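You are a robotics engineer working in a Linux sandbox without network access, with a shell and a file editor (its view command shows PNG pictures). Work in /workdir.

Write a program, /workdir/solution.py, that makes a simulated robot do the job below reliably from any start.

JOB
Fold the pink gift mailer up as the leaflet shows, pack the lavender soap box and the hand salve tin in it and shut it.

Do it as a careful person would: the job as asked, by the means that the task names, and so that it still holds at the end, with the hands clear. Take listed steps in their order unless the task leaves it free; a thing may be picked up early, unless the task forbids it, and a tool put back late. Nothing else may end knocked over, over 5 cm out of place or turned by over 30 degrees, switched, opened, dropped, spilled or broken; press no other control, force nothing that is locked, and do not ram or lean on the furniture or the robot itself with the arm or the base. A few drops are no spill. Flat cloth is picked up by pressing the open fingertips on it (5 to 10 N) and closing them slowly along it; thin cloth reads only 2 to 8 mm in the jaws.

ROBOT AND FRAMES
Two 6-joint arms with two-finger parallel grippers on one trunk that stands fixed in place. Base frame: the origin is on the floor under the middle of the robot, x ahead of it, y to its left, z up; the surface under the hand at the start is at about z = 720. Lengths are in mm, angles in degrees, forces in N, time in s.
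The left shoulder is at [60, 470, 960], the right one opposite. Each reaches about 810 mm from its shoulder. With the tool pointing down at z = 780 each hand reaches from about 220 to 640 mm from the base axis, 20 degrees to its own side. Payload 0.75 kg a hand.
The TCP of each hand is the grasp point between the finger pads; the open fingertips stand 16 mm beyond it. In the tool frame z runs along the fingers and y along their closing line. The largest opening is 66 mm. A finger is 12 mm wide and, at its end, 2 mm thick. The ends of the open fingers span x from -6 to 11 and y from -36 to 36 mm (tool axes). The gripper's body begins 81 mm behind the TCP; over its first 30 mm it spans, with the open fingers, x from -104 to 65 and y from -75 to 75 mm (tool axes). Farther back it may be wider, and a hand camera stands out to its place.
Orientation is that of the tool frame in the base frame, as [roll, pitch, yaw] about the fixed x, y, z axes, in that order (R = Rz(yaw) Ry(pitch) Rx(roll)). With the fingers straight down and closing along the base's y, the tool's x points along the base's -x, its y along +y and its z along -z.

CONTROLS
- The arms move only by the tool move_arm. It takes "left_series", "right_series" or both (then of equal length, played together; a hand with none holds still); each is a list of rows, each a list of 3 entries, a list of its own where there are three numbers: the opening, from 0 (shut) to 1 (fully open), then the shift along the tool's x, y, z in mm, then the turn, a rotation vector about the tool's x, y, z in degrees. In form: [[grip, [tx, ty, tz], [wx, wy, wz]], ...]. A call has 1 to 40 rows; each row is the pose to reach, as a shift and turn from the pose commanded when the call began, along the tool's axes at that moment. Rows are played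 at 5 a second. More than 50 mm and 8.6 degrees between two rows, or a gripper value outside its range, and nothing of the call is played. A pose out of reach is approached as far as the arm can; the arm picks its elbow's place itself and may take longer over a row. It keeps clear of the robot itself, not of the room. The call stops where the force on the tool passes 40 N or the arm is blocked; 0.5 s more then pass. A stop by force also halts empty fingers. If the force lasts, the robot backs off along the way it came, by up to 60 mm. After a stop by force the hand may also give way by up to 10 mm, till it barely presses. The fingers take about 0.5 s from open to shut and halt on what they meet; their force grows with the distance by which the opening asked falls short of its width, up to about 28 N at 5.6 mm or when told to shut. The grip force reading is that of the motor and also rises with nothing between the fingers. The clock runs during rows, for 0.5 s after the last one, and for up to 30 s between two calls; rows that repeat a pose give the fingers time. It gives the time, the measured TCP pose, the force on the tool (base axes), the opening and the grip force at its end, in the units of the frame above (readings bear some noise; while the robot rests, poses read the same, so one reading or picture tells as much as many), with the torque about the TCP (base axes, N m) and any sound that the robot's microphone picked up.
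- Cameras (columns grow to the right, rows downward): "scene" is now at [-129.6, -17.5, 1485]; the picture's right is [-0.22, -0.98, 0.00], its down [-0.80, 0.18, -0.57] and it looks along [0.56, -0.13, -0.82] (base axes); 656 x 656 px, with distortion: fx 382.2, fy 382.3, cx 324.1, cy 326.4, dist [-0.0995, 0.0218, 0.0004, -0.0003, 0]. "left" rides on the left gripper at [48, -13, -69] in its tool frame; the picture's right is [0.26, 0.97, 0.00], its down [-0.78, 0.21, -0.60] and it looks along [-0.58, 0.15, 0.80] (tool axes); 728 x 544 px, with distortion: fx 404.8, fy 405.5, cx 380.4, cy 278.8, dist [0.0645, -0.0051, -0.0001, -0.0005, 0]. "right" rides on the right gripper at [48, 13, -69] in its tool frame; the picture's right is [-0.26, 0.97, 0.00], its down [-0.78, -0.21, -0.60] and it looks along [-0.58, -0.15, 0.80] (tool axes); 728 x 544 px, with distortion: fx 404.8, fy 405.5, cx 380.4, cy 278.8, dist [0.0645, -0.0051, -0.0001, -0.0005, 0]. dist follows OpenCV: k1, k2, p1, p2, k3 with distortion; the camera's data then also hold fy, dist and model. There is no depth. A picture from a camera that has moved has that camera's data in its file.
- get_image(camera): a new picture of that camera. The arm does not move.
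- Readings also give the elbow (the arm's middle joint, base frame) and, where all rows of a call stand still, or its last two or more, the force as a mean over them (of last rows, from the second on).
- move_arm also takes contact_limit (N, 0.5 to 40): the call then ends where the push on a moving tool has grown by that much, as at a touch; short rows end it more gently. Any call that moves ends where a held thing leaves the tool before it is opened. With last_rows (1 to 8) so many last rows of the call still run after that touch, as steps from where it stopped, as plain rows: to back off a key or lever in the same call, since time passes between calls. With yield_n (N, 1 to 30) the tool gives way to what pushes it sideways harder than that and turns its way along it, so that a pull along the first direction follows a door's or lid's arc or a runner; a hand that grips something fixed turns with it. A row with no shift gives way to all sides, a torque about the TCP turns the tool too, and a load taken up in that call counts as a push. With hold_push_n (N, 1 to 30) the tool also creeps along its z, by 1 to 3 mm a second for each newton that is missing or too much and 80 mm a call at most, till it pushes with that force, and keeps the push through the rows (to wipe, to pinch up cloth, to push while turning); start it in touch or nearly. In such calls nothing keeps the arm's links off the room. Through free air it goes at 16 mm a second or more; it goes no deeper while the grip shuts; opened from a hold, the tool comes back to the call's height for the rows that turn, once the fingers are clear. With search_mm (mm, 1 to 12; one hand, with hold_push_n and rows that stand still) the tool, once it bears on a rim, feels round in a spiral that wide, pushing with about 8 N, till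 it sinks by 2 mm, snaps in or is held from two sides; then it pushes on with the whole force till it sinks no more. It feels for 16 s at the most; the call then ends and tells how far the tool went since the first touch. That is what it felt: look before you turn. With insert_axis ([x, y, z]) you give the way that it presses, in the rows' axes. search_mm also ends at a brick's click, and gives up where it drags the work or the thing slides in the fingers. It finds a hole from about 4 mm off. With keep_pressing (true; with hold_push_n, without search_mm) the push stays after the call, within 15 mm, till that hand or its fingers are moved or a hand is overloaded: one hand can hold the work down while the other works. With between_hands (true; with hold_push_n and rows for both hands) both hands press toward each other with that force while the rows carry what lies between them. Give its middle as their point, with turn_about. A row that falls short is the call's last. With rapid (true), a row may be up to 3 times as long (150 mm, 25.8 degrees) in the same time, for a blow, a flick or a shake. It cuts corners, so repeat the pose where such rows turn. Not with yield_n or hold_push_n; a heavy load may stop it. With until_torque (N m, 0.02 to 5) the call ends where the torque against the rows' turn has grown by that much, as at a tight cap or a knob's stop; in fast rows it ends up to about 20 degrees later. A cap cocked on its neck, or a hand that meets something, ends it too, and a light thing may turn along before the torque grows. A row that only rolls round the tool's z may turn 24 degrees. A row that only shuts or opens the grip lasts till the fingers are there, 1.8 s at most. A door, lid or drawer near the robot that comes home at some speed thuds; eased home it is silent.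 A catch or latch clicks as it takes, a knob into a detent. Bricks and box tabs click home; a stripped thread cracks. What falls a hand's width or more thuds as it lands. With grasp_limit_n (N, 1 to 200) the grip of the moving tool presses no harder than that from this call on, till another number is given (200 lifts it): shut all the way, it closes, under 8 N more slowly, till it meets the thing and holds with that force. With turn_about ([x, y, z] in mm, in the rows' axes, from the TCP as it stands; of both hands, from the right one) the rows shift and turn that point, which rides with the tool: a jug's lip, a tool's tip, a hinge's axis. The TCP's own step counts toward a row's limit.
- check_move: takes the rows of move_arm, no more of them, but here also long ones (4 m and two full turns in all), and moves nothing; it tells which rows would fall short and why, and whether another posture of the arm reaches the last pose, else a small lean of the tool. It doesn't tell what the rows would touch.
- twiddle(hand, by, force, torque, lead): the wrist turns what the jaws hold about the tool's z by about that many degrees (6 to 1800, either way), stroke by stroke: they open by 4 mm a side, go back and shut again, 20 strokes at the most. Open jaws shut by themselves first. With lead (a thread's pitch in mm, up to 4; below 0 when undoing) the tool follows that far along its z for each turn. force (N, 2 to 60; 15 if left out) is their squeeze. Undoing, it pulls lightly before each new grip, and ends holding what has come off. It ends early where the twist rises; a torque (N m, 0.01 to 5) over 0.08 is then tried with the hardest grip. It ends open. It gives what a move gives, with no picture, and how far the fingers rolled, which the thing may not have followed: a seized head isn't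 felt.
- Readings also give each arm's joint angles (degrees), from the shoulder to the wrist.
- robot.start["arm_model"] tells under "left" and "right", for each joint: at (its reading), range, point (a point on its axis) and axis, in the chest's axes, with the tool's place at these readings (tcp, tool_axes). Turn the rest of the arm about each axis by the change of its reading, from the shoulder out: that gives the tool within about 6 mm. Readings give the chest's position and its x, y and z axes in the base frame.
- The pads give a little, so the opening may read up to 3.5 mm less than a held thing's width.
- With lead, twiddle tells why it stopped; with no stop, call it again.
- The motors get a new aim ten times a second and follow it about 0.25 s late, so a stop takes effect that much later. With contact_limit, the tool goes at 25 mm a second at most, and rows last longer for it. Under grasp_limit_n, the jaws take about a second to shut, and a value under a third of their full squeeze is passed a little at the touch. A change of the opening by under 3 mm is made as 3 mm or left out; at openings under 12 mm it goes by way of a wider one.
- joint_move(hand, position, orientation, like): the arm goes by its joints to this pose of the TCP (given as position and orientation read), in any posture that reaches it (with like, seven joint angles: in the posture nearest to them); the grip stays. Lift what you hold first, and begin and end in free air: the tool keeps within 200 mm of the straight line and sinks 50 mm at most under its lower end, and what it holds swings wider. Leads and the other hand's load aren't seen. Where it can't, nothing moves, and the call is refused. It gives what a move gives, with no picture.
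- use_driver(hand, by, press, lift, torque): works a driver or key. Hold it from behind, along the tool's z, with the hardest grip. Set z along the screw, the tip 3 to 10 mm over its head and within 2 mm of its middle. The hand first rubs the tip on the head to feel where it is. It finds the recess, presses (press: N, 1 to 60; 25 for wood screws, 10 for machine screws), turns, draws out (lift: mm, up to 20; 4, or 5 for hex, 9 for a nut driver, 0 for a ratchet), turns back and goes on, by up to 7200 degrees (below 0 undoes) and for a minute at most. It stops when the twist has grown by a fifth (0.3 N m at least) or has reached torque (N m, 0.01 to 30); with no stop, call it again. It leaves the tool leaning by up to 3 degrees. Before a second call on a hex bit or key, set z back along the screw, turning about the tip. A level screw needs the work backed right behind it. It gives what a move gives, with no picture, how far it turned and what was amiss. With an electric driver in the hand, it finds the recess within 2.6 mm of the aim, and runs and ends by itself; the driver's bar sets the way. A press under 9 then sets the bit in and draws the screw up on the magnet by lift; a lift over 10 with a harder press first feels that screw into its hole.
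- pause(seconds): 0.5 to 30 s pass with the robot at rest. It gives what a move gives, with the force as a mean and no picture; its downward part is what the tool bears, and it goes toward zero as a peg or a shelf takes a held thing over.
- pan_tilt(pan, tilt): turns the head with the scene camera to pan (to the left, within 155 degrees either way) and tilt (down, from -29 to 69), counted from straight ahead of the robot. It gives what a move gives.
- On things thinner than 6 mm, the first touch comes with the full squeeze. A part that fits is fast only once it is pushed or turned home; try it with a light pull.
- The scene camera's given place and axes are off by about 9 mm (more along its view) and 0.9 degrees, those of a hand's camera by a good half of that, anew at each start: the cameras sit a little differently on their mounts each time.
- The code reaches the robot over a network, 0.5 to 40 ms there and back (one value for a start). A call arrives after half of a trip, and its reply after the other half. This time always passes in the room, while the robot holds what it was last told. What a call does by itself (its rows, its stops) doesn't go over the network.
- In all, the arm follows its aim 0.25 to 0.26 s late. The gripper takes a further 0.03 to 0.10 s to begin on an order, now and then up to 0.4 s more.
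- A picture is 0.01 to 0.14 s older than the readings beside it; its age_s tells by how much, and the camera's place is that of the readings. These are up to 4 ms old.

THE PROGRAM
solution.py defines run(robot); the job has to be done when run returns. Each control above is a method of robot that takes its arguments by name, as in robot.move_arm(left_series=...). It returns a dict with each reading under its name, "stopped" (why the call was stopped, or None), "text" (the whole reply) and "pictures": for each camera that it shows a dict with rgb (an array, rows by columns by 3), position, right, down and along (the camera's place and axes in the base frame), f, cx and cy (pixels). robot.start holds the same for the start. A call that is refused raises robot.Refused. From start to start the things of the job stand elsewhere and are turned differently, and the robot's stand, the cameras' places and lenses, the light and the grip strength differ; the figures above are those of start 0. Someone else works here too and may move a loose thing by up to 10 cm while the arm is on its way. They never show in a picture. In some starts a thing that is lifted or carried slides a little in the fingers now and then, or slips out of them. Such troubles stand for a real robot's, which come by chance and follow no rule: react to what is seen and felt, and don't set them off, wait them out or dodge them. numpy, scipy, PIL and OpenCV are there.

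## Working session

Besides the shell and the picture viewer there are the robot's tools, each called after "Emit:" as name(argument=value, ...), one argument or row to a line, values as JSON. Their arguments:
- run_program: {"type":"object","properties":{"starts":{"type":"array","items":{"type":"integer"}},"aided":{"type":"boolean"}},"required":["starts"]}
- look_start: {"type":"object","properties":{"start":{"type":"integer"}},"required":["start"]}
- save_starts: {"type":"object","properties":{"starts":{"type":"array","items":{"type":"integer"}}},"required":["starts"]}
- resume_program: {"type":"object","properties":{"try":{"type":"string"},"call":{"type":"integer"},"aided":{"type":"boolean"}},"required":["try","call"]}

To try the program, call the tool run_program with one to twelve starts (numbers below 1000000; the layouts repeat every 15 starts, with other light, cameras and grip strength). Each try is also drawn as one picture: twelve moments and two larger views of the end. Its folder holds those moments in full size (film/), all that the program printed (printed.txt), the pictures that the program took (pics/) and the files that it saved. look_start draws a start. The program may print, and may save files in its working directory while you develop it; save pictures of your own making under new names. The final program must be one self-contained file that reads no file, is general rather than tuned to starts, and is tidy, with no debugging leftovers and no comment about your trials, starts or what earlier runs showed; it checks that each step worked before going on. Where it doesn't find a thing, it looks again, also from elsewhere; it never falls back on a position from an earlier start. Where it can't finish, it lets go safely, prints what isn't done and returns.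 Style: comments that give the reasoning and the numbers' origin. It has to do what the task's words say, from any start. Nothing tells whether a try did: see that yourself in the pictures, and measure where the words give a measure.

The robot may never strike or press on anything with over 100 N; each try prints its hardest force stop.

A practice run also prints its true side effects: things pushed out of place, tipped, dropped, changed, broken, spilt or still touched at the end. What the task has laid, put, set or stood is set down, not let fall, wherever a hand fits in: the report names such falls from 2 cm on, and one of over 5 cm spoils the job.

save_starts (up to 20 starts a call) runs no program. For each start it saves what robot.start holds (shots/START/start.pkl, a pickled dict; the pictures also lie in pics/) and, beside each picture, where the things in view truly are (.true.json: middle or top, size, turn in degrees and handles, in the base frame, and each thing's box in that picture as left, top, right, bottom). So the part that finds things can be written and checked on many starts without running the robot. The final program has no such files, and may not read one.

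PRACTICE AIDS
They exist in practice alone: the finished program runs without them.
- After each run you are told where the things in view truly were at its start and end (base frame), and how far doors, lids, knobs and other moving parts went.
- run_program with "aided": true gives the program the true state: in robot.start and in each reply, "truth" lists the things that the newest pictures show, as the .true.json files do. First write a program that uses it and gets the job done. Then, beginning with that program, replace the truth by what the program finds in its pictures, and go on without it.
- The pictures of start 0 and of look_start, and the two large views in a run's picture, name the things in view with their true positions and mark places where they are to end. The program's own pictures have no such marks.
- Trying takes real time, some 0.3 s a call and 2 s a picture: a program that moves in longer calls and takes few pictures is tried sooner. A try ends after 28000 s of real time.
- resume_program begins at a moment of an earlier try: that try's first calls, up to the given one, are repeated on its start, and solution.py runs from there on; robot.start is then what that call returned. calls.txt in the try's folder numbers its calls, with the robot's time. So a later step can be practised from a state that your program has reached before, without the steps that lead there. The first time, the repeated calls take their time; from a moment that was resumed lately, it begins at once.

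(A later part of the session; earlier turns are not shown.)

```bash
cd /workdir; cat src/e_job.py src/f_fold.py
```

```text
# Head directions (pan, tilt): the first has the work place and the tray in the picture's middle.
HEAD = [(-10, 57), (25, 50), (-45, 50), (0, 69)]


class Watcher(Hands):
    """Keeps track of the mailer with the cameras."""

    mailer = None
    scene_pose = None

    def look(self, arm):
        return View(self.robot.get_image(camera=arm.name)["pictures"][arm.name], arm.camera())

    def scene(self):
        return View(self.robot.get_image(camera="scene")["pictures"]["scene"], self.scene_pose, thin=3)

    def look_at(self, arm, target, attitudes):
        """A picture of target by a hand's camera, in the first of these attitudes that is in reach, or None."""
        for R in attitudes:
            for distance in (230, 260, 290):
                tip = viewpoint(arm, target, R, distance)
                if tip[2] > 790 and clear_of_deck(tip, R) and arm.joints(tip, R, 1) is not None:
                    self.play({arm: self.swing(arm, tip, R, 1.0)})
                    return self.look(arm)
        return None

    def seek_blank(self):
        """The flat blank as the scene camera sees it before it is calibrated, and that view."""
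        self.scene_pose = None
        for pan, tilt in HEAD:
            self.call("pan_tilt", pan=pan, tilt=tilt)
            view = self.scene()
            blank = find_blank(view)
            if blank is not None:
                blank, agreement = fit_mailer(view, blank, {})
                # The camera's own error, not yet known, makes up to half of the outline miss by a pixel.
                if agreement > 0.3:
                    return blank, view
        raise Failed("the flat mailer is not to be seen")

    def calibrate(self):
        """Finds the errors of both arms and of the scene camera, with the flat blank as the target."""
        self.go_home(*self.arms)
        self.mailer = before = self.seek_blank()[0]
        survey = []
        for arm in self.arms:
            for angles in SURVEY:
                view = self.look_at(arm, before.at(0, 20), [attitude(arm, *angles)])
                if view is not None:
                    survey.append((arm, arm.q, view))
            self.go_home(arm)
        after, scene = self.seek_blank()
        check(np.abs(after.place - before.place).max() < 2, "the mailer was moved during calibration")
        # Pictures that cannot be matched at first often can once the larger errors are known.
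        for _ in range(2):
            shots = []
            for arm, q, view in survey:
                view.pose = arm.camera(q)
                pose = locate_camera(view, self.mailer)
                shots += [(arm, q, pose)] if pose else []
            check(shots, "the hands' cameras did not find the mailer")
            self.mailer, misses = fit_errors(self.arms, shots, self.mailer)
        D("calibrated", len(survey), len(shots), misses.round(1), self.left.errors.round(1), self.right.errors.round(1))
        for arm in self.arms:
            agreeing = sum(shot[0] is arm and miss < 2 for shot, miss in zip(shots, misses))
            check(agreeing >= 4, f"the {arm.name} camera saw too little of the mailer")
        carry_camera(scene, after, self.mailer)
        check(fit_camera(scene, self.mailer, (4, 3, 2, 2)), "the scene camera could not be calibrated")
        self.scene_pose = scene.pose

    def expect(self, folds):
        self.mailer = self.mailer.folded(folds)

    def update(self, doubts=None):
        """Finds the mailer anew and gives its folds. doubts: panels, each with the angles that it may be at.

        Of a panel that is hidden, the first angle is taken."""
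        doubts = doubts or {}
        view = self.scene()
        # The hands shift it by a centimetre or so; someone else may have moved it by ten.
        for span, turn in (15, 5), (120, 40):
            m = search(view, self.mailer, span, turn)
            for name, angles in doubts.items():
                m = likeliest(view, m, name, angles)
            # The back wall carries the tall lid, so its angle shows well in every picture.
            measured = dict.fromkeys(("back", *doubts), 6.0)
            fitted, agreement = fit_mailer(view, search(view, m, 12, 4, 4), dict.fromkeys(CREASES, 2.0) | measured)
            D(f"   see {fitted.place} {agreement:.2f}", {name: round(fitted.folds[name]) for name in measured}, V(self, fitted))
            if agreement > 0.6:
                self.mailer = Mailer(*fitted.place, m.folds | {name: fitted.folds[name] for name in measured})
                return self.mailer.folds
        raise Failed("the mailer is not to be seen as it should be")


# ---------------------------------------------------------------- folding the walls

# Places (x, y, yaw) of the mailer at which the wrists reach what they have to: to start the back ear,
# to roll the back wall over, for the other walls, and to pack. At yaw -90 the lid points away from the robot.
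NEAR = (297.0, 18.0, -90.0)
MIDDLE = (352.0, 10.0, -95.0)
WORK = (402.0, 15.0, -90.0)
PACK = (385.0, -15.0, -90.0)
ANY_ANGLE = range(0, 101, 10)


def spring(angle, length):
    """Torque (N mm) of a crease of this length while it is folded to this angle; it yields from 12 degrees on."""
    return 0.0138 * length * min(angle, 12 + 0.44 * (angle - 12))


def sink(R, grip):
    """How far the lowest corner of the fingers' ends lies below their middle."""
    return 6 * abs(R[2, 0]) + (grip * OPENING / 2 + 2) * abs(R[2, 1])


class Folder(Watcher):
    """Folds the walls. A crease springs back to about 0.56 of what it was folded past 12 degrees, so each is overfolded."""

    def other(self, arm):
        return self.left if arm is self.right else self.right

    def tool(self, toward_wrist, closing, camera):
        """Tool frame from directions in the mailer's frame; the camera comes on the side given."""
        m = self.mailer
        R = aim(-m.way(*toward_wrist), m.way(*closing))
        return R if R[:, 0] @ m.way(*camera) > 0 else R @ rot(180 * Z)

    def lies_at(self, place, shift, turn):
        off = self.mailer.place - place
        return np.hypot(*off[:2]) < shift and abs(off[2]) < turn

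    def press(self, arm, u, v, R, grip=0.0, force=17.0, above=60, w=CARD):
        """Holds the mailer down with the fingertips at (u, v); left to itself it slides at under 1 N."""
        spot = self.mailer.at(u, v, w + sink(R, grip))
        self.play({arm: self.reach(arm, spot + 6 * Z, R, grip, above * Z)})
        self.go(arm, (spot,), (None, None, None, -6 * Z), step=3)
        tip, A = arm.pose()
        if grip:
            # Both fingertips are to bear alike, so a slant of the line between them is taken out.
            R = rot(np.degrees(A[2, 1]) * unit(np.cross(Z, A[:, 1]))) @ R
        self.go(arm, (vec(*spot[:2], tip[2]), R, None, -force * Z), step=3)
        D(f"   press {arm.name} h {tip[2] - spot[2]:.1f} slant {66 * A[2, 1]:.1f} F {arm.force}")

    def hold_flap(self, arm):
        """Holds the mailer by the flat side wall on this hand's side; open fingers keep it from turning."""
        s = -arm.side
        self.press(arm, 153 * s, 0, self.tool((0.68 * s, 0, 0.73), (0, 1, 0), (s, 0, -1)), 1.0, 18)

    def leave_flap(self, arm):
        self.let_go(arm, (arm.goal[0] + self.mailer.way(-arm.side, 0, 1) * 90,))

    def drag(self, place):
        """Slides the mailer under the fingertips of both hands, which press on its flat side walls."""
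        m = self.mailer
        spots = {arm: vec(-135 * arm.side, -8, CARD) for arm in self.arms}
        # Near the robot the hands lean forward, so that their bodies stay clear of the deck.
        tools = {arm: attitude(arm, 25, np.interp(m.at(*spots[arm])[0], (220, 330), (30, 5)), 0) for arm in self.arms}
        for arm in self.arms:
            spots[arm][2] += sink(tools[arm], 0)
        self.play({arm: self.reach(arm, m.at(*spots[arm]) + 6 * Z, tools[arm], 0.0, vec(0, 50 * arm.side, 60))
                   for arm in self.arms})
        self.both(*[[(m.at(*spots[arm]),), (None, None, None, -10 * Z)] for arm in self.arms], step=3)
        # The fingertips slip by about a tenth of the way, and the table holds back with 3.5 N at each.
        way = 1.1 * (place - m.place)
        count = int(max(np.hypot(*way[:2]), 2.4 * abs(way[2])) / 2.5) + 1
        places = [m.moved(m.place + way * k / count) for k in range(count + 1)]
        self.play({arm: [(b.at(*spot), tools[arm], 0.0, -10 * Z + 3.5 * unit(b.at(*spot) - a.at(*spot)))
                         for a, b in zip(places, places[1:])] for arm, spot in spots.items()})
        self.both(*[[(arm.pose()[0], None, None, -10 * Z), (None, None, None, 0), (arm.pose()[0] + 10 * Z,),
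                     (arm.pose()[0] + vec(0, 100 * arm.side, 70),)] for arm in self.arms])
        self.mailer = m.moved(place)

    def bring(self, place):
        for _ in range(4):
            if self.lies_at(place, 8, 3.5):
                return
            self.drag(place)
            self.update()
        check(self.lies_at(place, 8, 3.5), "the mailer could not be slid to its place")

    def nail(self, out, lean, camera, opening=OPENING, aside=(0, 0)):
        """Tool frame that leans out over an edge, and the way from the outer fingertip to the tips' middle."""
        o = vec(*out, 0)
        R = self.tool(o * sin(lean) + Z * cos(lean) + vec(*aside, 0), o * cos(lean) - Z * sin(lean), camera)
        return R, -np.sign(R[:, 1] @ self.mailer.way(*o)) * R[:, 1] * opening / 2

    def nip(self, arm, edge, out, camera, tilt, aside=(0, 0)):
        """Starts a flat panel's crease, since no finger gets under card that lies on the table.

        One fingertip stands just behind the crease, the other squeezes the cut edge, and the hand tips back
        on the first. The edge then stays some 8 mm off the table."""
        m = self.mailer
        o = m.way(*out, 0)
        heel = m.at(*edge, CARD + 6 * np.hypot(*aside)) - OPENING * o

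        def at(lean, off=0.0, up=0.0):
            R, nail = self.nail(out, lean, camera, aside=aside)
            return heel - nail + off * o + up * Z, R

        self.play({arm: self.reach(arm, *at(4.5, 5, 8), 1.0, 50 * Z)})
        # At 4.5 degrees the outer fingertip hangs 5.2 mm below the inner one, which so clears the card.
        self.go(arm, at(4.5, 5, 2.2), (*at(4.5, -1, 2.2), None, -1.5 * o), (), step=3)
        arm.bearing = arm.goal[1].T @ (heel - at(4.5)[0])
        self.go(arm, at(2.2, -1), (None, None, None, -15 * Z - 0.5 * o), step=3)
        # 6.5 N carry the edge up by friction, and are far from buckling the card.
        self.go(arm, (None, None, 0.0), (), (), at(1.6, -1), (), (), grasp_limit_n=6.5)
        T(self, "nipped", arm)
        self.go(arm, *[at(a, -1) for a in (1, 0.3, -0.5, -2, -4, *np.arange(-8, -tilt, -6), -tilt)])
        T(self, "tilted", arm)
        held = arm.width
        self.call("pause", seconds=3)
        self.go(arm, (None, None, 1.0), (None, None, None, 0), at(-tilt, 5, 8), at(0, 7, 25), grasp_limit_n=200)
        arm.bearing = np.zeros(3)
        # With the panel between them the fingers stay over 55 mm apart.
        check(held > 48, "the fingers slid over the card's edge")

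    def ear_grasp(self, wall, under=0.0, back=0.0, ear=None):
        """Pose that holds the right back ear while the back wall is folded so far.

        The ear is bent in at first, to keep the hand off the table, and out at last, for the same reason.
        At first the hand is also rolled ahead by 11 degrees, which keeps the wrist inside its range."""
        ear = np.interp(wall, (12, 100, 155), (50, 0, -55)) if ear is None else ear
        R, t = self.mailer.folded({"back": wall, "right back ear": ear}).frame("right back ear")
        d = vec(cos(30), sin(30), 0)
        return t + R @ (vec(112, 90, CARD / 2 + under) + back * d), aim(-R @ d, R @ Z) @ rot(np.interp(wall, (12, 50), (-11, 0)) * Z)

    def start_back_ear(self):
        arm, other = self.right, self.left
        self.bring(NEAR)
        self.hold_flap(other)
        self.update()
        self.nip(arm, (144.9, 86), (1, 0), (0, -1, 0), 30, (0, -0.12))
        self.go(arm, (arm.goal[0] + vec(0, -60, 60),))
        self.leave_flap(other)
        check(self.update({"right back ear": ANY_ANGLE})["right back ear"] > 9, "the back ear still lies flat")

    def take_low_ear(self):
        """Gets hold of the right back ear; the long lid makes the flat back wall too heavy to start by its edge."""
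        arm, other = self.right, self.left
        self.bring(MIDDLE)
        mark(self, "moved")
        self.press(other, -20, 40, self.tool((-0.6, -0.1, 0.8), (0, 1, 0), (-1, 0, -1)))
        self.update()
        m, R = self.mailer, self.ear_grasp(12)[1]
        # With the fingers half open, the lower one runs along the table and under the ear's edge.
        low = m.at(112, 90, 3.5) + np.sign(R[2, 1]) * R[:, 1] * OPENING / 4
        d = m.way(cos(15), sin(15), 0)
        start = low + 45 * d
        self.bend_wrist(arm, start + vec(-30, -90, 140), R, -1)
        self.play({arm: self.reach(arm, start + 5 * Z, R, 0.5, 50 * Z)})
        self.go(arm, (start,), (start - 15 * d, None, None, -2 * d), (start - 22 * d + 4 * Z,), step=4)
        T(self, "under", arm, expect={"right back ear": 20})
        self.go(arm, (low + 5 * Z, None, None, 0), step=6)
        self.go(arm, (self.ear_grasp(4, 8)[0], None, 0.3), (*self.ear_grasp(12), 0.0), (), step=4)
        T(self, "pinched", arm, other, expect={"right back ear": 50, "back": 12})
        self.let_go(other, (other.goal[0] + m.way(-0.5, 0, 1) * 40,))
        self.hold_flap(other)
        return 12

    def take_raised_ear(self):
        """Gets hold of the right back ear where the back wall is already part of the way up."""
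        arm = self.right
        self.bring(MIDDLE)
        self.hold_flap(self.left)
        folds = self.update({"back": ANY_ANGLE, "right back ear": ANY_ANGLE})
        wall, ear = folds["back"], folds["right back ear"]
        tip, R = self.ear_grasp(wall, 0, 60, ear)
        self.bend_wrist(arm, tip + vec(-30, -60, 100), R, -1)
        self.go(arm, (tip, R, 0.6), self.ear_grasp(wall, ear=ear), (None, None, 0.0), ())
        return wall

    def raise_back(self):
        arm = self.right
        folds = self.update({"back": ANY_ANGLE, "right back ear": ANY_ANGLE})
        wall, ear = folds["back"], folds["right back ear"]
        if wall > 74:
            return
        if wall < 15 and ear < 9:
            self.start_back_ear()
        wall = self.take_low_ear() if wall < 15 and ear < 40 else self.take_raised_ear()
        check(arm.width > 1, "the fingers missed the back ear")
        self.go(arm, *[self.ear_grasp(a) for a in (*np.arange(wall + 8, 151, 10), 155)], step=8)
        T(self, "rolled", arm, expect={"back": 155, "right back ear": -55})
        # The lid meets the table at about 146 degrees. Held there, the crease creeps to rest at 85.
        self.go(arm, (None, None, None, -18 * Z), ())
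        self.call("pause", seconds=12)
        T(self, "pressed", arm, expect={"back": 155, "right back ear": -55})
        self.go(arm, (None, None, None, 0), *[self.ear_grasp(a) for a in range(140, 99, -10)],
                self.ear_grasp(86, ear=5), step=10)
        self.go(arm, (None, None, 0.5), self.ear_grasp(86, 0, 60, 5), (self.ear_grasp(86, 0, 60, 5)[0] + vec(0, -60, 100),))
        self.go_home(arm)
        self.leave_flap(self.left)
        self.expect({"back": 85, "right back ear": -5, "left back ear": -10})
        check(self.update({"back": ANY_ANGLE})["back"] > 74, "the back wall does not stand")

    def front_push(self, angle, edge_push=0.0):
        """The stop at which the outer finger's flat inside bears on the front wall, folded to this angle."""
        m = self.mailer
        o = m.way(0, -1, 0)
        lean, opening = np.interp(angle, (90, 150), (12, 25)), np.interp(angle, (60, 100), (OPENING, 32))
        R, nail = self.nail((0, -1), lean, (-1, 0, 0), opening)
        ray, normal = o * cos(angle) + Z * sin(angle), Z * cos(angle) - o * sin(angle)
        # The fingertip reaches this far past the wall's edge, so that the edge cannot slip off it.
        depth = np.interp(angle, (9, 45, 75), (7.5, 8, 15))
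        along = o * sin(lean) + Z * cos(lean) if angle < 90 - lean else ray
        # The spot lies left of the thumb notch; it moves right as the wall rises, to stay in the wrist's range.
        edge = m.at(np.interp(angle, (15, 70), (-42, -32)), -59.1, CARD / 2) + 62.8 * ray - CARD / 2 * normal
        force = spring(angle, 180) / (62.8 - depth) * normal - edge_push * ray
        return edge - depth * along + nail, R, opening / OPENING, force

    def raise_front(self):
        arm = self.right
        wall = self.update({"front": ANY_ANGLE})["front"]
        if wall > 70:
            return
        self.bring(WORK)
        self.hold_flap(self.left)
        self.update()
        m, o = self.mailer, self.mailer.way(0, -1, 0)
        if wall < 25:
            self.nip(arm, (55, -121.9), (0, -1), (-1, 0, 0), 32)
            R, nail = self.nail((0, -1), 12, (-1, 0, 0))
            foot = m.at(-42, -121.9, 1.5) + nail
            self.go(arm, (foot + 5 * o + 20 * Z, R), (foot + 5 * o + 10 * Z,))
            self.go(arm, (foot + 4 * o,), (foot - 2 * o, None, None, -3 * o), (), step=5)
            # Low down the finger lifts the edge by friction, so it pushes 2.5 N toward the crease.
            self.go(arm, *[self.front_push(a, np.interp(a, (20, 45), (2.5, 0))) for a in (12, 15, 20, 25, 32, 40, 48)], step=10)
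            T(self, "48", arm, self.left, expect={"front": 48})
            wall = 48
        else:
            tip, R, grip, _ = self.front_push(wall)
            self.play({arm: self.reach(arm, tip + 12 * o, R, grip, 60 * Z)})
        self.go(arm, *[self.front_push(a) for a in (*np.arange(wall + 8, 140, 8), 143)], step=10)
        self.go(arm, (self.front_push(152)[0], None, None, -15 * Z), ())
        self.call("pause", seconds=10)
        T(self, "pressed", arm, expect={"front": 152})
        self.go(arm, *[(*self.front_push(a)[:3], 0) for a in (145, 130, 110, 90, 72)], (m.at(-30, -68, 100),), step=15)
        self.go(arm, (m.at(120, -60, 130),), (m.at(220, -30, 130),))
        self.leave_flap(self.left)
        self.expect({"front": 85, "right front ear": -10, "left front ear": -10})
        check(self.update({"front": ANY_ANGLE})["front"] > 70, "the front wall does not stand")

    def fold_ear(self, arm, wall):
        """Sweeps an ear in with the shut fingertips, low down, where the push does not tip its wall."""
        m, s, e = self.mailer, -arm.side, 1 if wall == "back" else -1
        ear = f"{arm.name} {wall} ear"

        def at(angle, r, force=1.0):
            # As it follows the ear round, the hand turns away from the wall and the lid above it.
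            k = np.interp(angle, (45, 135), (0, 1))
            b = k * (28 if e > 0 else -17)
            R = self.tool((s * cos(b), -sin(b), 1.25 - 0.25 * k), (s * sin(b), cos(b), -0.45 * k * (e > 0)), (-s, 0, 1))
            A, t = m.folded({ear: angle}).frame(ear)
            n = A[:, 2]
            tip = t + A @ vec(s * (89.75 + r), e * 77, 0) - n * (6 * abs(n @ R[:, 0]) + 2 * abs(n @ R[:, 1]))
            return vec(*tip[:2], TABLE + 14), R, 0.0, force * spring(angle, 58) / r * n

        out = m.way(s, 0, 0)
        start, R = at(0, 47)[:2]
        start = start + m.way(0, e, 0) * 32
        self.play({arm: self.reach(arm, start + 25 * out + 15 * Z, R, 0.0, 25 * Z)})
        # Folded to 155 degrees, the ear comes to rest at 80.
        self.go(arm, (start,), *[at(a, np.interp(a, (0, 45, 90, 155), (47, 43, 35, 42))) for a in (*range(0, 151, 15), 155)],
                step=12)
        T(self, ear, arm, expect={ear: 155})
        back = [at(a, r, 0) for a, r in ((135, 43), (115, 45), (95, 47), (75, 48))]
        self.go(arm, *back, (back[-1][0] + 20 * out,), (back[-1][0] + 55 * out + 20 * Z,), step=15)
        self.expect({ear: 82})

    def fold_ears(self, arm):
        walls = {f"{arm.name} {wall} ear": wall for wall in ("back", "front")}
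        folds = self.update(dict.fromkeys(walls, (-10, 0, 85)))
        self.bring(WORK)
        self.hold_flap(self.other(arm))
        for ear, wall in walls.items():
            if folds[ear] < 55:
                self.update()
                self.fold_ear(arm, wall)
        self.leave_flap(self.other(arm))
        self.go(arm, (arm.goal[0] + self.mailer.way(-arm.side, 0, 1) * 60,))
        folds = self.update(dict.fromkeys(walls, (85, 0, -10)))
        check(all(folds[ear] > 45 for ear in walls), f"the {arm.name} ears are not folded in")
        # A folded ear is seen edge on, so the picture tells its angle only roughly.
        self.expect(dict.fromkeys(walls, 82))

    def hold_wall(self, arm, place):
        """Takes hold of a finished side wall and draws the mailer to a place by it."""
        s = -arm.side
        R = self.tool((0, -sin(18), cos(18)), (1, 0, 0), (0, -1, 0))
        self.play({arm: self.reach(arm, self.mailer.at(89.8 * s, -12, 38), R, 24 / OPENING, 55 * Z)})
        self.go(arm, (None, None, 0.0), (), ())
        # Outer wall, ear and inner wall together read 8 mm.
        check(5 < arm.width < 12, f"the fingers missed the {arm.name} wall")
        self.update()
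        m, to = self.mailer, self.mailer.moved(place)
        turn = to.R @ m.R.T
        self.go(arm, (to.at(0, 0) + turn @ (arm.goal[0] - m.at(0, 0)), turn @ arm.goal[1]), (None, None, None, -5 * Z),
                step=10, turn=3)
        self.mailer = to

    def square_walls(self, arm):
        """Pushes the back and front walls upright, so that their ears lie low enough for the side wall to go over."""
        s, m = -arm.side, self.mailer
        R = self.tool((0.9 * s, 0.35, 1), (-0.35 * s, 0.9, 0), (-s, 0, 1))
        self.play({arm: self.reach(arm, m.at(100 * s, 108, 105), R, 0.0, m.way(s, 0, 0.3) * 75)})
        self.go(arm, (m.at(100 * s, 56, 105),), (m.at(100 * s, 95, 105),), (m.at(175 * s, 85, 120),), step=15)
        R = self.tool((1.1 * s, -0.18, 1), (0, 1, 0), (-s, 0, 1))
        self.go(arm, (m.at(150 * s, -90, 80), R), (m.at(70 * s, -88, 53),))
        self.go(arm, (m.at(70 * s, -64, 53), None, None, 0.5 * m.way(0, 1, 0)), (), (m.at(70 * s, -82, 53), None, None, 0),
                (m.at(150 * s, -80, 80),), step=12)

    def side_stop(self, arm, u, w, lean, opening=0.0, force=(0, 0)):
        """The stop with the inner fingertip at (u, w), leaning outward; force is outward and upward."""
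        s, m = -arm.side, self.mailer
        closing = vec(s * cos(lean), 0, -sin(lean))
        # Upright, the hand leans to the front as well, to keep its body off the lid.
        front = np.interp(lean, (0, 20, 38, 45), (17, 13, 4, 0)) if opening else 0
        R = self.tool((s * sin(lean) * cos(front), -sin(front), cos(lean) * cos(front)), closing, (0, -1, 0))
        return (m.at(s * u, -15, w) + m.way(*closing) * opening / 2, R, opening / OPENING,
                m.R @ vec(s * force[0], 0, force[1]))

    def curl(self, arm, angle, r, lean):
        """The stop that holds the inner wall at this angle off the outer one, r mm from their crease.

        The outer finger stays at the outer wall, so the hand's squeeze does the folding and the box stays put."""
        u, w = 86.6 - r * sin(angle) - CARD / 2 * cos(angle), 66 - r * cos(angle)
        return self.side_stop(arm, u, w, lean, (95 - u) / cos(lean))

    def raise_side(self, arm):
        """Gets under the started side flap, stands it up and leads its inner wall over the ears."""
        def at(*stop):
            return self.side_stop(arm, *stop)

        name = arm.name
        self.play({arm: self.reach(arm, *at(232, 8, 37)[:3], 40 * Z)})
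        self.go(arm, at(230, 2, 37), at(220, 2, 37, 0, (-2.5, 0)), at(218, 10, 40, 0, (-2.5, 0.4)),
                at(215, 23, 45, 0, (-2, 0.4)), step=4)
        T(self, "under", arm, expect={f"{name} inner": 20, f"{name} outer": 7})
        self.go(arm, *[at(93.2 + r * cos(a), r * sin(a), 50, opening, (-1, 0.4)) for a, r, opening in
                       ((20, 118, 0), (32, 115, 0), (45, 112, 0), (60, 110, 0), (75, 108, 10), (88, 104, 25))], step=10)
        T(self, "up", arm, expect={f"{name} inner": 17, f"{name} top": 10, f"{name} outer": 80})
        self.go(arm, at(78, 95, 55, 40), at(68, 84, 56, 48), at(62, 72, 54, 56), step=6)
        self.go(arm, self.curl(arm, 75, 28, 48), self.curl(arm, 60, 32, 38), step=5)
        T(self, "curl 60", arm, expect={f"{name} inner": 60, f"{name} top": 60, f"{name} outer": 88})

    def close_side(self, arm):
        """Squeezes the inner wall against the outer one and pushes it down, so that its tabs go into their slots."""
        name = arm.name
        self.go(arm, *[self.curl(arm, *g) for g in ((45, 40, 22), (32, 48, 8), (22, 50, 0))], step=5, turn=5)
        T(self, "curl 22", arm, expect={f"{name} outer": 90, f"{name} inner": 83, f"{name} top": 75})
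        mark(self, "curl" + name)
        self.go(arm, *[self.curl(arm, *g) for g in ((14, 46, 0), (7, 42, 0), (0, 38, 0))], step=3)
        self.go(arm, (None, None, 0.0), (), ())
        T(self, "squeezed", arm, expect={f"{name} outer": 90, f"{name} inner": 110, f"{name} top": 70})
        mark(self, "sq" + name)
        # Outer wall, ear and inner wall read 8 or 9 mm; more means that the tabs drag on the floor. Then the
        # fingers shut again while they rise, which lifts the inner wall a little.
        for _ in range(3):
            if arm.width > 11:
                self.go(arm, (self.curl(arm, 0, 41, 0)[0], None, 22 / OPENING))
                self.go(arm, (self.curl(arm, 0, 35, 0)[0], None, 0.0), (), ())
                T(self, "squeezed again", arm)
        check(6 < arm.width < 12, f"the {name} inner wall does not lie against the outer one")
        # With a light grip the fingers slide down the wall and drag the inner wall along.
        self.go(arm, (), (), (), grasp_limit_n=7)
        self.go(arm, (None, None, None, -10 * Z), (self.curl(arm, 0, 46, 0)[0],), (), step=4)
        T(self, "slid", arm)
        self.go(arm, (None, None, None, 0), (None, None, 0.3), (), (arm.goal[0] + 70 * Z,), grasp_limit_n=200)

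    def seat_side(self, arm):
        s, m = -arm.side, self.mailer
        self.go(arm, (m.at(87 * s, -5, 85), self.tool((0.1 * s, -0.34, 1), (1, 0, 0), (0, -1, 0)), 0.0))
        self.go(arm, (m.at(87 * s, -5, 68),), (None, None, None, -18 * Z), (), (), step=5)
        T(self, "seated", arm)
        self.let_go(arm, (arm.goal[0] + 50 * Z,), (arm.goal[0] + m.way(s, -0.1, 0.4) * 170,))

    def roll_side(self, arm):
        s, other, clicks = -arm.side, self.other(arm), self.clicks
        self.update()
        if arm is self.right:
            self.bring(WORK)
            self.hold_flap(other)
        else:
            self.hold_wall(other, WORK)
        self.update()
        self.nip(arm, (224.1 * s, -8), (s, 0), (0, 1, 0), 30)
        self.go(arm, (arm.goal[0] + self.mailer.way(s, 0, 1) * 80,))
        self.expect({f"{arm.name} inner": 9})
        if arm is self.right:
            # Held by the far flap, the floor would lift off the table as this wall goes up.
            self.let_go(other, (other.goal[0] + self.mailer.way(-0.3, 0, 1) * 100, None, 0.0))
            self.press(other, -10, -14, self.tool((-0.48, -0.07, 0.87), (0, 1, 0), (1, 0, 1)), above=90)
        self.update()
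        self.square_walls(arm)
        self.raise_side(arm)
        # The other hand is now in the way.
        self.go(other, (None, None, 0.35 * (other is self.right), 0), (other.goal[0] + 80 * Z,),
                (other.goal[0] + self.mailer.way(-s, 0, 0.8) * 180,))
        self.close_side(arm)
        self.expect({f"{arm.name} {name}": 90 for name in ("outer", "top", "inner", "back ear", "front ear")}
                    | {"front": 87, "back": 87})
        self.update()
        self.seat_side(arm)
        outer = arm.name + " outer"
        check(self.update({outer: (90, 60, 40)})[outer] > 75, f"the {arm.name} wall does not stand")
        check(self.clicks > clicks, f"the tabs of the {arm.name} wall did not click home")
        self.expect({outer: 90})
```

```bash
cd /workdir; cat src/g_pack.py src/h_run.py dev/harness.py dev/build.py dev/e40.py dev/e42.py dev/show.py
```

```text
# ---------------------------------------------------------------- packing and shutting


class Packer(Folder):
    """Packs the gifts and shuts the lid."""

    def settle(self):
        """Finds the made-up box, and draws it to the packing place if it lies too far from there."""
        self.update()
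        if not self.lies_at(PACK, 16, 6):
            self.hold_wall(self.right, PACK)
            self.go(self.right, (None, None, 0.35, 0), (self.right.goal[0] + 80 * Z,), (self.mailer.at(220, -30, 130),))
            self.update()

    def placing(self):
        """The right hand's attitude in the box: it leans to the front, which keeps its body off the lid."""
        return self.tool((0, -sin(20), cos(20)), (1, 0, 0), (0, -1, 0))

    def seek(self, gift):
        """Looks for a gift on the table, then in the box, then with the hand's camera round the box."""
        arm, m = self.right, self.mailer
        found = find_gift(self.scene(), gift)
        if found is not None and np.abs(m.R.T @ (found[0] - m.at(0, 0)))[0] > 90:
            return found
        self.go(arm, (m.at(200, -20, 130), self.placing(), 1.0), (m.at(0, -25, 125),))
        found = find_gift(self.look(arm), gift)
        self.go(arm, (m.at(200, -20, 130),))
        for target in (m.at(170, 0), vec(370, -350, TABLE), vec(270, -250, TABLE)) if found is None else ():
            view = self.look_at(arm, target, [attitude(arm, 10, 10, roll) for roll in (0, 40)])
            found = view and find_gift(view, gift)
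            if found is not None:
                break
        check(found is not None, f"the {gift.name} is not to be seen")
        return found

    def is_packed(self, gift, centre, angle):
        """Whether a gift lies in its half of the box, clear of where the wings and the tuck come down."""
        m = self.mailer
        u, v, _ = m.R.T @ (centre - m.at(0, 0))
        skew = abs(cos(angle - m.yaw)) if gift.length > gift.width else 0
        half_u, half_v = (gift.width + skew * gift.length) / 2, (gift.length + skew * gift.width) / 2
        D(f"   {gift.name} at u {u:.1f} v {v:.1f} skew {skew:.2f}")
        return abs(u - gift.slot) < 24 and abs(u) + half_u < 77 and half_u - abs(u) < 12 and -51 < v - half_v and v + half_v < 60

    def grasp_pose(self, gift, centre, angle):
        """Across the gift's width, in the attitude that suits the arm best; the tips stay 6 mm off the floor."""
        arm, m, placing = self.right, self.mailer, self.placing()

        def ease(R):
            """How far the joints stay from their ends, and the wrist from straight, on the way to the box."""
            q, least = 1, 30
            for pose in [(centre - 75 * R[:, 2], R), (centre, R)] + between((centre, R), (m.at(190, -10, 50), placing), 12):
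                q = arm.joints(*pose, q)
                if q is None:
                    return -np.inf
                least = min(least, abs(q[4]), *(q - LOW), *(HIGH - q))
            return least - 0.05 * np.linalg.norm(rotvec(R.T @ placing))

        in_box = np.abs(m.R.T @ (centre - m.at(0, 0)))[0] < 90
        if gift.length > gift.width:
            turns = [(angle - m.yaw) % 180 - 90, (angle - m.yaw) % 180 + 90][:2 - in_box]
        else:
            turns = [0] if in_box else range(0, 360, 30)
        return centre + 6 * Z, max((rot(turn * Z) @ placing for turn in turns), key=ease)

    def pick(self, gift, centre, angle):
        arm = self.right
        # The gift is looked at again from just above, till it lies where the hand was aimed.
        for _ in range(3):
            tip, R = self.grasp_pose(gift, centre, angle)
            self.play({arm: self.reach(arm, tip - 75 * R[:, 2], R, 1.0, 40 * Z)})
            found = find_gift(self.look(arm), gift)
            check(found is not None, f"the {gift.name} is gone from where it was seen")
            shift = np.linalg.norm(found[0] - centre)
            centre, angle = found
            D(f"   {gift.name} shift {shift:.1f}", centre, round(angle))
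            if shift < 15:
                break
        tip, R = self.grasp_pose(gift, centre, angle)
        self.go(arm, (tip - 35 * R[:, 2], R), (tip,), step=15)
        T(self, "at", arm)
        # 8 N hold ten times its weight and do not dent a carton.
        self.go(arm, (None, None, 0.0), (), (), (), grasp_limit_n=8)
        T(self, "gripped", arm)
        check(abs(arm.width - gift.width) < 5, f"the fingers missed the {gift.name}")
        return arm.pose()[0][2] - FOOT

    def put_in(self, gift, height):
        """Carries the held gift, low while it can, and sets it down in the box; height is the tips' above its foot."""
        arm, m = self.right, self.mailer
        spot = m.at(gift.slot, -5, CARD + height)
        in_box = np.abs(m.R.T @ (arm.goal[0] - m.at(0, 0)))[0] < 90
        # The arm sags by 7 mm out here, which leaves the gift 10 mm over the wall.
        over_wall = [(m.at(190, -10, 45 + height), self.placing()), (m.at(150, -10, 85 + height),), (spot + 82 * Z,)]
        self.go(arm, (arm.goal[0] + 25 * Z,), *[] if in_box else over_wall, step=25)
        T(self, "over", arm)
        if arm.width > gift.width - 8:
            self.go(arm, (spot + 8 * Z, self.placing()), step=15)
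            self.go(arm, (spot, None, None, -2 * Z), (), step=3)
            T(self, "down", arm)
        # The fingers open only a little, since the other gift may lie beside them.
        spot = arm.pose()[0] - m.way(np.sign(gift.slot), 0, 0) * 2
        self.go(arm, (spot, None, (gift.width + 7) / OPENING, 0), (vec(*spot[:2], TABLE + 100),), step=15, grasp_limit_n=200)
        self.go(arm, (m.at(200, -20, 130),))

    def pack(self, gift):
        self.go_home(self.left)
        for _ in range(4):
            self.settle()
            found = self.seek(gift)
            if self.is_packed(gift, *found):
                return
            self.put_in(gift, self.pick(gift, *found))
        raise Failed(f"the {gift.name} does not lie in the box")

    def beside(self, arm, lean, camera):
        """Fingers that point at the lid's edge from the side, one before it and one behind."""
        return self.tool((-arm.side * cos(lean), 0, sin(lean)), (0, 1, 0), (0, 0, camera))

    def pinch_tuck(self, arm):
        R = self.beside(arm, 25, 1)
        self.play({arm: self.reach(arm, self.mailer.on("tuck", -60 * arm.side, 277, CARD / 2), R, 0.5, -90 * R[:, 2])})
        self.go(arm, (None, None, 0.0), (), (None, None, None, -8 * Z))
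        T(self, "pinched", arm)
        check(arm.width > 1, "the fingers missed the tuck")

    def unpinch(self, arm):
        self.go(arm, (None, None, None, 0), (None, None, 0.5), (arm.goal[0] - 130 * arm.goal[1][:, 2],))

    def fold_wing(self, arm):
        """While the other hand holds the lid, one finger folds a wing right over and squeezes it against the other."""
        s, other, wing = -arm.side, self.other(arm), arm.name + " wing"
        self.settle()
        self.go_home(other)
        self.pinch_tuck(other)
        self.update()
        m, R = self.mailer, self.beside(arm, 15, -1)
        A, t = m.frame("lid")
        hinge, o, n = t + A @ vec(81.7 * s, 190, CARD / 2), s * A[:, 0], A[:, 2]
        off = m.way(s, 0, 0.2) * 60

        def at(along, ahead, opening, force=2.0):
            """The front fingertip so far out from the crease and before the lid."""
            normal = unit(n * along - o * ahead)
            return hinge + along * o + (ahead - opening / 2) * n, R, opening / OPENING, force * normal

        self.play({arm: self.reach(arm, *at(36, -22, 10)[:3], off)})
        sweep = (36, 0, 25), (36, 18, 42), (32, 37, 58), (18, 46, 64), (2, 48, 64), (-20, 43, 56), (-35, 26, 34)
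        # Squeezed flat on the lid, the wing comes to rest at 90 degrees.
        self.go(arm, *[at(*k) for k in sweep], (hinge - 36 * o + n * CARD / 2, None, 0.0, 0), (), step=10)
        T(self, f"{wing} squeezed", arm, expect={wing: 178})
        layers = arm.width
        self.go(arm, at(-33, 30, 45, 0), at(-15, 47, 64, 0), at(10, 48, 64, 0), at(30, 45, 64, 0), step=12)
        self.go(arm, (arm.goal[0] + 2 * off,))
        self.unpinch(other)
        # Lid and wing together read 6 mm, the lid alone 2.
        check(layers > 4, f"the fingers missed the {wing}")
        self.expect({wing: 90})
        check(self.update({wing: (90, 0)})[wing] > 60, f"the {wing} is not folded in")
        self.expect({wing: 90})

    def fold_tuck(self):
        """Folds the tuck to 100 degrees only. It rests at 56, and its spring against the front wall keeps the lid shut."""
        arm = self.right
        self.pinch_tuck(arm)
        m = self.mailer
        A, t = m.frame("tuck")
        spot, R = A.T @ (arm.goal[0] - t), A.T @ arm.goal[1]

        def at(angle):
            A, t = m.folded({"tuck": angle}).frame("tuck")
            return t + A @ spot, A @ R, None, 0

        self.go(arm, *[at(a) for a in range(0, 101, 10)], turn=5)
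        T(self, "tuck 100", arm, expect={"tuck": 100})
        self.call("pause", seconds=6)
        self.go(arm, *[at(a) for a in range(90, 59, -10)])
        self.unpinch(arm)
        self.go(arm, (m.at(200, 20, 240),))
        self.expect({"tuck": 56})
        check(self.update({"tuck": (56, 0)})["tuck"] > 35, "the tuck is not folded")

    def lid_hand(self, tilt):
        """The right hand's attitude astride the lid, and the way from its back finger to its front one."""
        lean = np.interp(tilt, (-48, 0, 20), (60, 25, 14))
        R = self.tool((sin(lean), -cos(lean) * sin(tilt), cos(lean) * cos(tilt)), (0, cos(tilt), sin(tilt)), (-1, 0, 0))
        return R, self.mailer.way(0, -cos(tilt), -sin(tilt))

    def lid_push(self, angle, tilt, v=220, opening=OPENING, gap=0.0, force=1.0):
        """The stop with the back fingertip on the lid, which is folded to this angle."""
        R, ahead = self.lid_hand(tilt)
        A, t = self.mailer.folded({"lid": angle}).frame("lid")
        back = t + A @ vec(0, v, -gap - 6 * abs(A[:, 2] @ R[:, 0]))
        return back + ahead * opening / 2, R, opening / OPENING, force * A[:, 2]

    def ridge_pinch(self, angle, fold):
        """The stop with one fingertip on the lid and one on the tuck, so that the opening sets the fold between them."""
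        R, ahead = self.lid_hand(min(angle + fold / 2 - 90, 18))
        m = self.mailer.folded({"lid": angle, "tuck": fold})
        front, n = m.on("tuck", 0, 269), m.frame("lid")[0][:, 2]
        opening = (front - m.on("lid", 0, 200)) @ n / (ahead @ n)
        force = np.interp(fold, (60, 100), (0.5, 2.2)) * m.frame("tuck")[0][:, 2]
        return front - ahead * opening / 2, R, opening / OPENING, force

    def lid_angle(self):
        """How far the lid is down. From the front a lid that is ajar has the outline of a shut one, so a hand looks from the side."""
        m = self.mailer
        view = self.look_at(self.right, m.at(40, 0, 70), [attitude(self.right, 35, 0, roll) for roll in (90, 60)])
        check(view is not None, "the lid cannot be looked at")
        self.mailer = likeliest(view, m, "lid", range(0, 91, 10))
        self.expect({"tuck": max(56, self.mailer.folds["lid"])})
        D("   lid", self.mailer.folds["lid"])
        return self.mailer.folds["lid"]

    def shut(self):
        arm, other = self.right, self.left
        self.settle()
        # The left hand's open fingers hold the box down by the outer edge of its left wall, clear of the lid.
        R = self.tool((-sin(35), 0, cos(35)), (0, 1, 0), (1, 0, 1))
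        self.press(other, -94.5, -18, R, 1.0, 15, w=65.8 - 6 * sin(35))
        folds = self.update()
        if folds["tuck"] < 35:
            self.fold_tuck()
        mark(self, "flaps")
        m = self.mailer
        if m.folds["lid"] < 30:
            self.play({arm: self.reach(arm, *self.lid_push(0, -48, gap=8)[:3], m.way(0.3, 0.5, 0.8) * 70)})
            self.go(arm, *[self.lid_push(a, a - 50) for a in (0, 10, 20, 30, 40, 48)], step=6)
        else:
            self.play({arm: self.reach(arm, *self.lid_push(m.folds["lid"], -2, gap=5)[:3], 50 * Z)})
        T(self, "lid 48", arm, other, expect={"lid": 48})
        self.expect({"lid": 55})
        # The tuck's edge clears the front wall only if it is folded past 110 degrees while the lid passes 60.
        self.go(arm, *[self.ridge_pinch(48, a) for a in (60, 70, 80, 90, 97, 104, 111, 118)], step=5)
        T(self, "tuck 118", arm, expect={"lid": 48, "tuck": 118})
        self.go(arm, *[self.ridge_pinch(*k) for k in ((54, 118), (60, 118), (65, 116), (70, 112))], step=5)
        T(self, "in", arm, expect={"lid": 70, "tuck": 112})
        self.go(arm, self.lid_push(71, 14, 195, 52), *[self.lid_push(a, 10, 195) for a in (74, 80, 88)], step=6)
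        self.go(arm, self.lid_push(90, 10, 195, force=4), ())
        T(self, "press", arm, expect={"lid": 90, "tuck": 90})
        # Time lets the lid's crease creep, so that it springs back the less.
        self.call("pause", seconds=10)
        self.let_go(arm, (arm.goal[0] + 60 * Z,), (arm.goal[0] + m.way(1, 0, 0.5) * 170,))
        self.leave_flap(other)
        self.go_home(other)
        self.expect({"lid": 90, "tuck": 90})
        self.update()
        check(self.lid_angle() > 85, "the lid does not stay shut")


# ---------------------------------------------------------------- the job


def steps_of(job):
    """The leaflet's steps, with the packing put in while the box is still wide open."""
    left, right = job.arms
    return [("finding the mailer", job.calibrate),
            ("the back wall", job.raise_back),
            ("the front wall", job.raise_front),
            ("the right ears", job.fold_ears, right),
            ("the left ears", job.fold_ears, left),
            ("the right wall", job.roll_side, right),
            ("the left wall", job.roll_side, left),
            ("packing the soap", job.pack, SOAP),
            ("packing the tin", job.pack, TIN),
            ("the right wing", job.fold_wing, right),
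            ("the left wing", job.fold_wing, left),
            ("shutting the lid", job.shut)]


def attempt(job, step, *arguments):
    """Runs a step up to four times; each begins by looking how things stand. Gives the last trouble, or None."""
    for _ in range(4):
        try:
            return step(*arguments)
        except Failed as why:
            trouble = why
            F(job, why)
        with suppress(Failed):
            job.withdraw()
    return trouble


def run(robot):
    job = Packer(robot)
    steps = steps_of(job)
    for k, (_, *step) in enumerate(steps):
        trouble = attempt(job, *step)
        if trouble:
            print(f"Stopped because {trouble}. Not done: {', '.join(name for name, *_ in steps[k:])}.")
            return
    with suppress(Failed):
        job.go_home(*job.arms)
    print("The mailer is folded, packed and shut.")
import pickle, time, sys
np.set_printoptions(precision=1, suppress=True, linewidth=220)
class Spy:
    def __init__(s, robot, n=0):
        s.r=robot; s.start=robot.start; s.Refused=robot.Refused; s.n=n; s.truth={}; s.job=None
    def __getattr__(s, name):
        f=getattr(s.r,name)
        def call(**kw):
            r=f(**kw); s.n+=1
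            for t in r.get('truth') or []: s.truth[t['name'].replace('pink gift mailer ','')]=dict(t,n=s.n)
            if name!='move_arm' and 'heard' in r['text']: print('   MSG',s.n,name,[l for l in r['text'].split('\n') if 'heard' in l])
            if name=='move_arm':
                for l in r['text'].split('\n'):
                    if not l.startswith(('time','left_','right_','chest','head','left joints','right joints')): print('   MSG',s.n,l[:200])
            if name=='get_image' and s.job is not None and not DRY:
                c=kw['camera']; j=s.job; arm=getattr(j,c) if c!='scene' else None
                pickle.dump(dict(pic=r['pictures'][c],cam=c,pose=arm.camera() if arm else getattr(j,'scene_pose',None),truth=r.get('truth'),hands=[(*a.pose(),a.width) for a in j.arms],mailer=(lambda m:(m.x,m.y,m.yaw,dict(m.folds)))(j.mailer) if getattr(j,'mailer',None) else None),open(f'p{s.n:03d}_{c}.pkl','wb'))
                cv2.imwrite(f'p{s.n:03d}_{c}.png',r['pictures'][c]['rgb'][...,::-1])
            return r
        return call
def dump(o):
    if isinstance(o,Mailer): return ('M',o.x,o.y,o.yaw,o.folds)
    return o
def mark(j,name):
    st={k:dump(v) for k,v in j.__dict__.items() if k not in('robot','arms','left','right','reply')}
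    pickle.dump((j.robot.n,st,[a.__dict__ for a in j.arms]),open(f'state_{name}.pk','wb')); print('MARK',name,'call',j.robot.n,'t',j.reply.get('time'))
def begin(robot):
    if not RESUME:
        j=Packer(Spy(robot))
    else:
        n,st,arms=pickle.loads(RESUME); j=Packer.__new__(Packer); j.robot=Spy(robot,n); j.arms=(Arm.__new__(Arm),Arm.__new__(Arm)); j.left,j.right=j.arms
        for a,d in zip(j.arms,arms): a.push=np.zeros(3); a.bearing=np.zeros(3); a.__dict__.update(d); a.log=[]
        for k,v in st.items(): setattr(j,k,Mailer(*v[1:]) if isinstance(v,tuple) and len(v) and isinstance(v[0],str) and v[0]=='M' else v)
        j.reply=robot.start; j.clicks=getattr(j,'clicks',0)
    j.robot.job=j; JOB.append(j)
    return j
SHORT={'front wall':'F','back wall':'B','lid':'lid','tuck flap':'tuck','right front ear':'rfe','right back ear':'rbe','left front ear':'lfe','left back ear':'lbe','right outer wall':'rO','right wall top':'rT','right inner wall':'rI','left outer wall':'lO','left wall top':'lT','left inner wall':'lI','right lid wing':'rW','left lid wing':'lW'}
def mine(k): return k.replace(' wall top',' top').replace(' wall','').replace(' flap','').replace('lid wing','wing')
def true_mailer(j):
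    """the truth, carried into the calibrated frame"""
    t=j.robot.truth; P=[];Q=[]; old=getattr(j,'tfolds',{}); j.tfolds=old=old|{mine(k):t[k]['now'] for k in SHORT if k in t}
    if 'pink gift mailer' not in t: return j.mailer
    b=t['pink gift mailer']
    for k in('right back ear','left back ear','right lid wing','left lid wing','right front ear','left front ear'):
        w='front wall' if 'front' in k else 'back wall'
        if k in t and w in t and t[k]['n']>t[w]['n'] and not b['tilt'] and abs(old.get('lid',0))<2 and t[w]['now']>40:
            a=rot(-b['yaw']*Z)@t[k]['axis']; a=a*np.sign(a[2]); t[w]=dict(t[w],now=np.degrees(np.arctan2(a[2],a[1]*(-1 if 'front' in k else 1)))); old[mine(w)]=t[w]['now']
    n=t['pink gift mailer']['n']; m0=Mailer(0,0,0,old)
    for k in SHORT:
        if k in t and t[k]['n']==n and mine(k) in('front','back','right outer','left outer'):
            P.append(m0.on(mine(k),*PANELS[mine(k)][1],1.35)[:2]); Q.append(t[k]['pivot'][:2])
    b=t['pink gift mailer']; P=np.array(P+[(0,0)]); Q=np.array(Q+[b['centre'][:2]])
    f=least_squares(lambda x:np.r_[(P@rot(x[2]*Z)[:2,:2].T+x[:2]-Q).ravel(),x[2]-b['yaw']],[*b['centre'][:2],b['yaw']]).x
    if not hasattr(j,'toff'):
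        if j.scene_pose is None: return j.mailer
        j.toff=vec(j.mailer.x,j.mailer.y,j.mailer.yaw)-f
    return Mailer(*(f+j.toff),old)
LAST={}; JOB=[]; SHOTS=[]; DRY=False
def T(j,tag='',*arms,pic=False,expect=None):
    t=j.robot.truth; b=t.get('pink gift mailer'); n=j.robot.n; M=j.mailer
    if M is None: return
    m=true_mailer(j) if b else (M.folded(expect) if expect else M)
    if DRY and not hasattr(j,'toff'): j.toff=np.zeros(3)
    s=f"[{n}] {tag}: "+' '.join(f"{v}={t[k]['now']:.0f}" for k,v in SHORT.items() if k in t and abs(t[k]['now']-LAST.get(k,0))>.9); LAST.update({k:t[k]['now'] for k in SHORT if k in t and abs(t[k]['now']-LAST.get(k,0))>.9})
    if b: s+=f" | off {(M.R.T@(m.at(0,0)-M.at(0,0)))[:2]} {m.yaw-M.yaw:.1f}"+(f" tilt {b['tilt']} z {b['centre'][2]}" if b['tilt'] or b['centre'][2]>722 else '')
    H=[(*a.pose(),a.width) for a in j.arms]
    for a in arms:
        i=j.arms.index(a)
        if DRY: s+=f" | {a.name[0]} q {a.q.round().astype(int)} "+' '.join(clash(m,*H[i],1.0,H[1-i])); continue
        s+=f" | {a.name[0]} miss {(M.R.T@(a.pose()[0]-a.goal[0])).round()} F {(M.R.T@a.force).round()} w {a.width:.0f} ".replace('. ',' ').replace('.]',']')+' '.join(clash(m,*H[i],1.0,H[1-i]))
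    print(' '.join(s.split()))
    if pic:
        im=np.vstack([draw(m,H,e,330,.8) for e in ((0.01,-1,.05),(1,.3,.7))]); cv2.putText(im,f'{n} {tag}',(3,15),0,.5,(0,0,0)); SHOTS.append(im)
        S=SHOTS[-10:]; S=S+[S[0]*0]*(-len(S)%5 if len(S)>5 else 0); cv2.imwrite('views.png',np.vstack([np.hstack(S[i:i+5]) for i in range(0,len(S),5)]))

def D(*a):
    if not a[0].startswith('   press') or abs(float(a[0].split()[3]))>3: print(*a)
def V(j,fitted):
    if not j.robot.truth.get('pink gift mailer'): return ''
    keep=j.mailer; j.mailer=fitted; m=true_mailer(j); j.mailer=keep
    return f'err {fitted.place-m.place}'
def F(j,e):
    import traceback; print('RETRY',j.robot.n,e,[(x.name,x.lineno) for x in traceback.extract_tb(e.__traceback__)][1:]); T(j,'failed')
    j.fails=getattr(j,'fails',0)+1; mark(j,f'fail{j.fails}')
    if DRY or j.fails>MAXFAIL: raise Stop(str(e))
class Stop(Exception): pass
MAXFAIL=3
import sys,glob,pickle,os
exp=sys.argv[1]; res=None
if len(sys.argv)>2:
    f=glob.glob(f'/workdir/runs/{sys.argv[2]}*/state_{sys.argv[3]}.pk')[0]; res=open(f,'rb').read(); print('resume',f,'call',pickle.loads(res)[0])
s=''.join(open(f).read() for f in sorted(glob.glob('/workdir/src/[a-y]_*.py')))+f'RESUME={res!r}\nUNTIL={os.environ.get("UNTIL")!r}\n'+open('/workdir/dev/geo.py').read()+open('/workdir/dev/harness.py').read()+open(f'/workdir/dev/{exp}.py').read()
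compile(s,'solution.py','exec'); open('/workdir/solution.py','w').write(s)

def run(robot):
    j=begin(robot); names='cal back front rears lears right left soap tin rwing lwing shut'.split()
    try:
        for k,(name,*step) in enumerate(steps_of(j)):
            if k<getattr(j,'done',0): continue
            if RESUME and getattr(j,'fails',0) and not hasattr(j,'resumed'): j.resumed=1; j.fails=0; j.withdraw()
            t=attempt(j,*step)
            if t: print('GAVE UP',name,t); return
            j.done=k+1; T(j,'DONE '+name); mark(j,names[k])
            if names[k]==UNTIL: return
        j.go_home(*j.arms)
    except Stop as e: print('STOP',e)
def show(j,tag,arm):
    t=j.robot.truth; n=arm.name
    print(tag,j.robot.n,' '.join(f"{SHORT[k]}={t[k]['now']:.1f}{'' if t[k]['n']==j.robot.n else '?'}" for k in ('front wall','back wall',n+' front ear',n+' back ear',n+' outer wall',n+' wall top',n+' inner wall') if k in t),'w',arm.width,'tip',(j.mailer.R.T@(arm.pose()[0]-true_mailer(j).at(0,0))).round(1),'F',(j.mailer.R.T@arm.force).round(),'lean',rotvec(arm.pose()[1]@arm.goal[1].T)@j.mailer.R,'tilt',t['pink gift mailer']['tilt'])
def run(robot):
    j=begin(robot); arm=j.right
    j.look(arm); j.go(j.left,(j.mailer.at(-60,-5,110),j.tool((-1,-.1,.75),(0,1,0),(1,0,1)),1.0)); j.look(j.left)
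    j.go(arm,(None,None,None,-10*Z),(None,None,None,-20*Z),()); show(j,f'28N 20',arm); j.look(j.left)
    j.go(arm,(j.curl(arm,0,42,0)[0],),()); show(j,f'28N 20',arm)
    j.go(arm,(None,None,None,-12*Z),(),grasp_limit_n=12); show(j,f'12N',arm)
    for r,l in ((44,-4),(46,4),(48,-8),(50,8)):
        R=rot(l*j.mailer.way(0,1,0))@j.curl(arm,0,r,0)[1]
        j.go(arm,(j.curl(arm,0,r,0)[0],R,None,-16*Z),()); show(j,f'slid {r} {l}',arm)
    j.look(j.left)
def show(j,tag,arm):
    t=j.robot.truth; n=arm.name
    print(tag,j.robot.n,' '.join(f"{SHORT[k]}={t[k]['now']:.1f}{'' if t[k]['n']==j.robot.n else '?'}" for k in ('front wall','back wall',n+' front ear',n+' back ear',n+' outer wall',n+' wall top',n+' inner wall') if k in t),'w',arm.width,'tip',(j.mailer.R.T@(arm.pose()[0]-true_mailer(j).at(0,0))).round(1),'F',(j.mailer.R.T@arm.force).round(),'lean',rotvec(arm.pose()[1]@arm.goal[1].T)@j.mailer.R,'tilt',t['pink gift mailer']['tilt'])
```

```bash
cd /workdir; cat runs/070_start0/printed.txt | head -40; python3 -c "
import cv2,numpy as np
ims=[cv2.imread('runs/070_start0/'+f) for f in ('p179_right.png','p181_left.png','p183_left.png','p190_left.png')]
cv2.imwrite('pics/m.png',np.vstack([np.hstack(ims[:2]),np.hstack(ims[2:])]))"
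```

```text
28N 20 182 F=84.4 B=82.7 rfe=89.6 rbe=89.6 rO=90.0 rT=68.3 rI=111.7 w 8.3 tip [ 92.1 -14.1  22.1] F [-4.  4. 13.] lean [-0.6 -0.7 -0. ] tilt 0
28N 20 184 F=84.4 B=82.7 rfe=89.6 rbe=89.6 rO=90.0 rT=68.3 rI=111.7 w 8.3 tip [ 92.1 -13.9  22. ] F [-0. -2. 23.] lean [-0.4 -0.7 -0.2] tilt 0
12N 185 F=84.4 B=82.7 rfe=89.6 rbe=89.6 rO=90.0 rT=68.6 rI=111.4 w 8.7 tip [ 92.2 -13.9  21. ] F [ 2. -1. 12.] lean [-0.5 -0.7 -0.5] tilt 0
slid 44 -4 186 F=84.4 B=82.8 rfe=90.0 rbe=90.0 rO=90.4 rT=68.9 rI=111.1 w 9.0 tip [ 92.1 -13.8  20.5] F [ 4. -2. 16.] lean [-0.4 -0.4 -0.7] tilt 0
slid 46 4 187 F=84.4 B=82.9 rfe=89.6 rbe=89.6 rO=90.0 rT=69.8 rI=110.2 w 9.0 tip [ 91.6 -13.8  18.8] F [-1. -0. 17.] lean [-0.4 -1.  -0.2] tilt 0
slid 48 -8 188 F=84.4 B=83.0 rfe=90.0 rbe=90.1 rO=90.4 rT=70.4 rI=109.7 w 10.3 tip [ 92.7 -13.9  17.2] F [ 7. -4. 17.] lean [-0.6  0.  -0.8] tilt 0
slid 50 8 189 F=84.4 B=83.0? rfe=89.6 rbe=89.6 rO=89.9 rT=71.1 rI=109.0 w 8.7 tip [ 92.2 -14.7  10.2] F [-4.  2. 11.] lean [-0.7 -1.3  0. ] tilt 5
```

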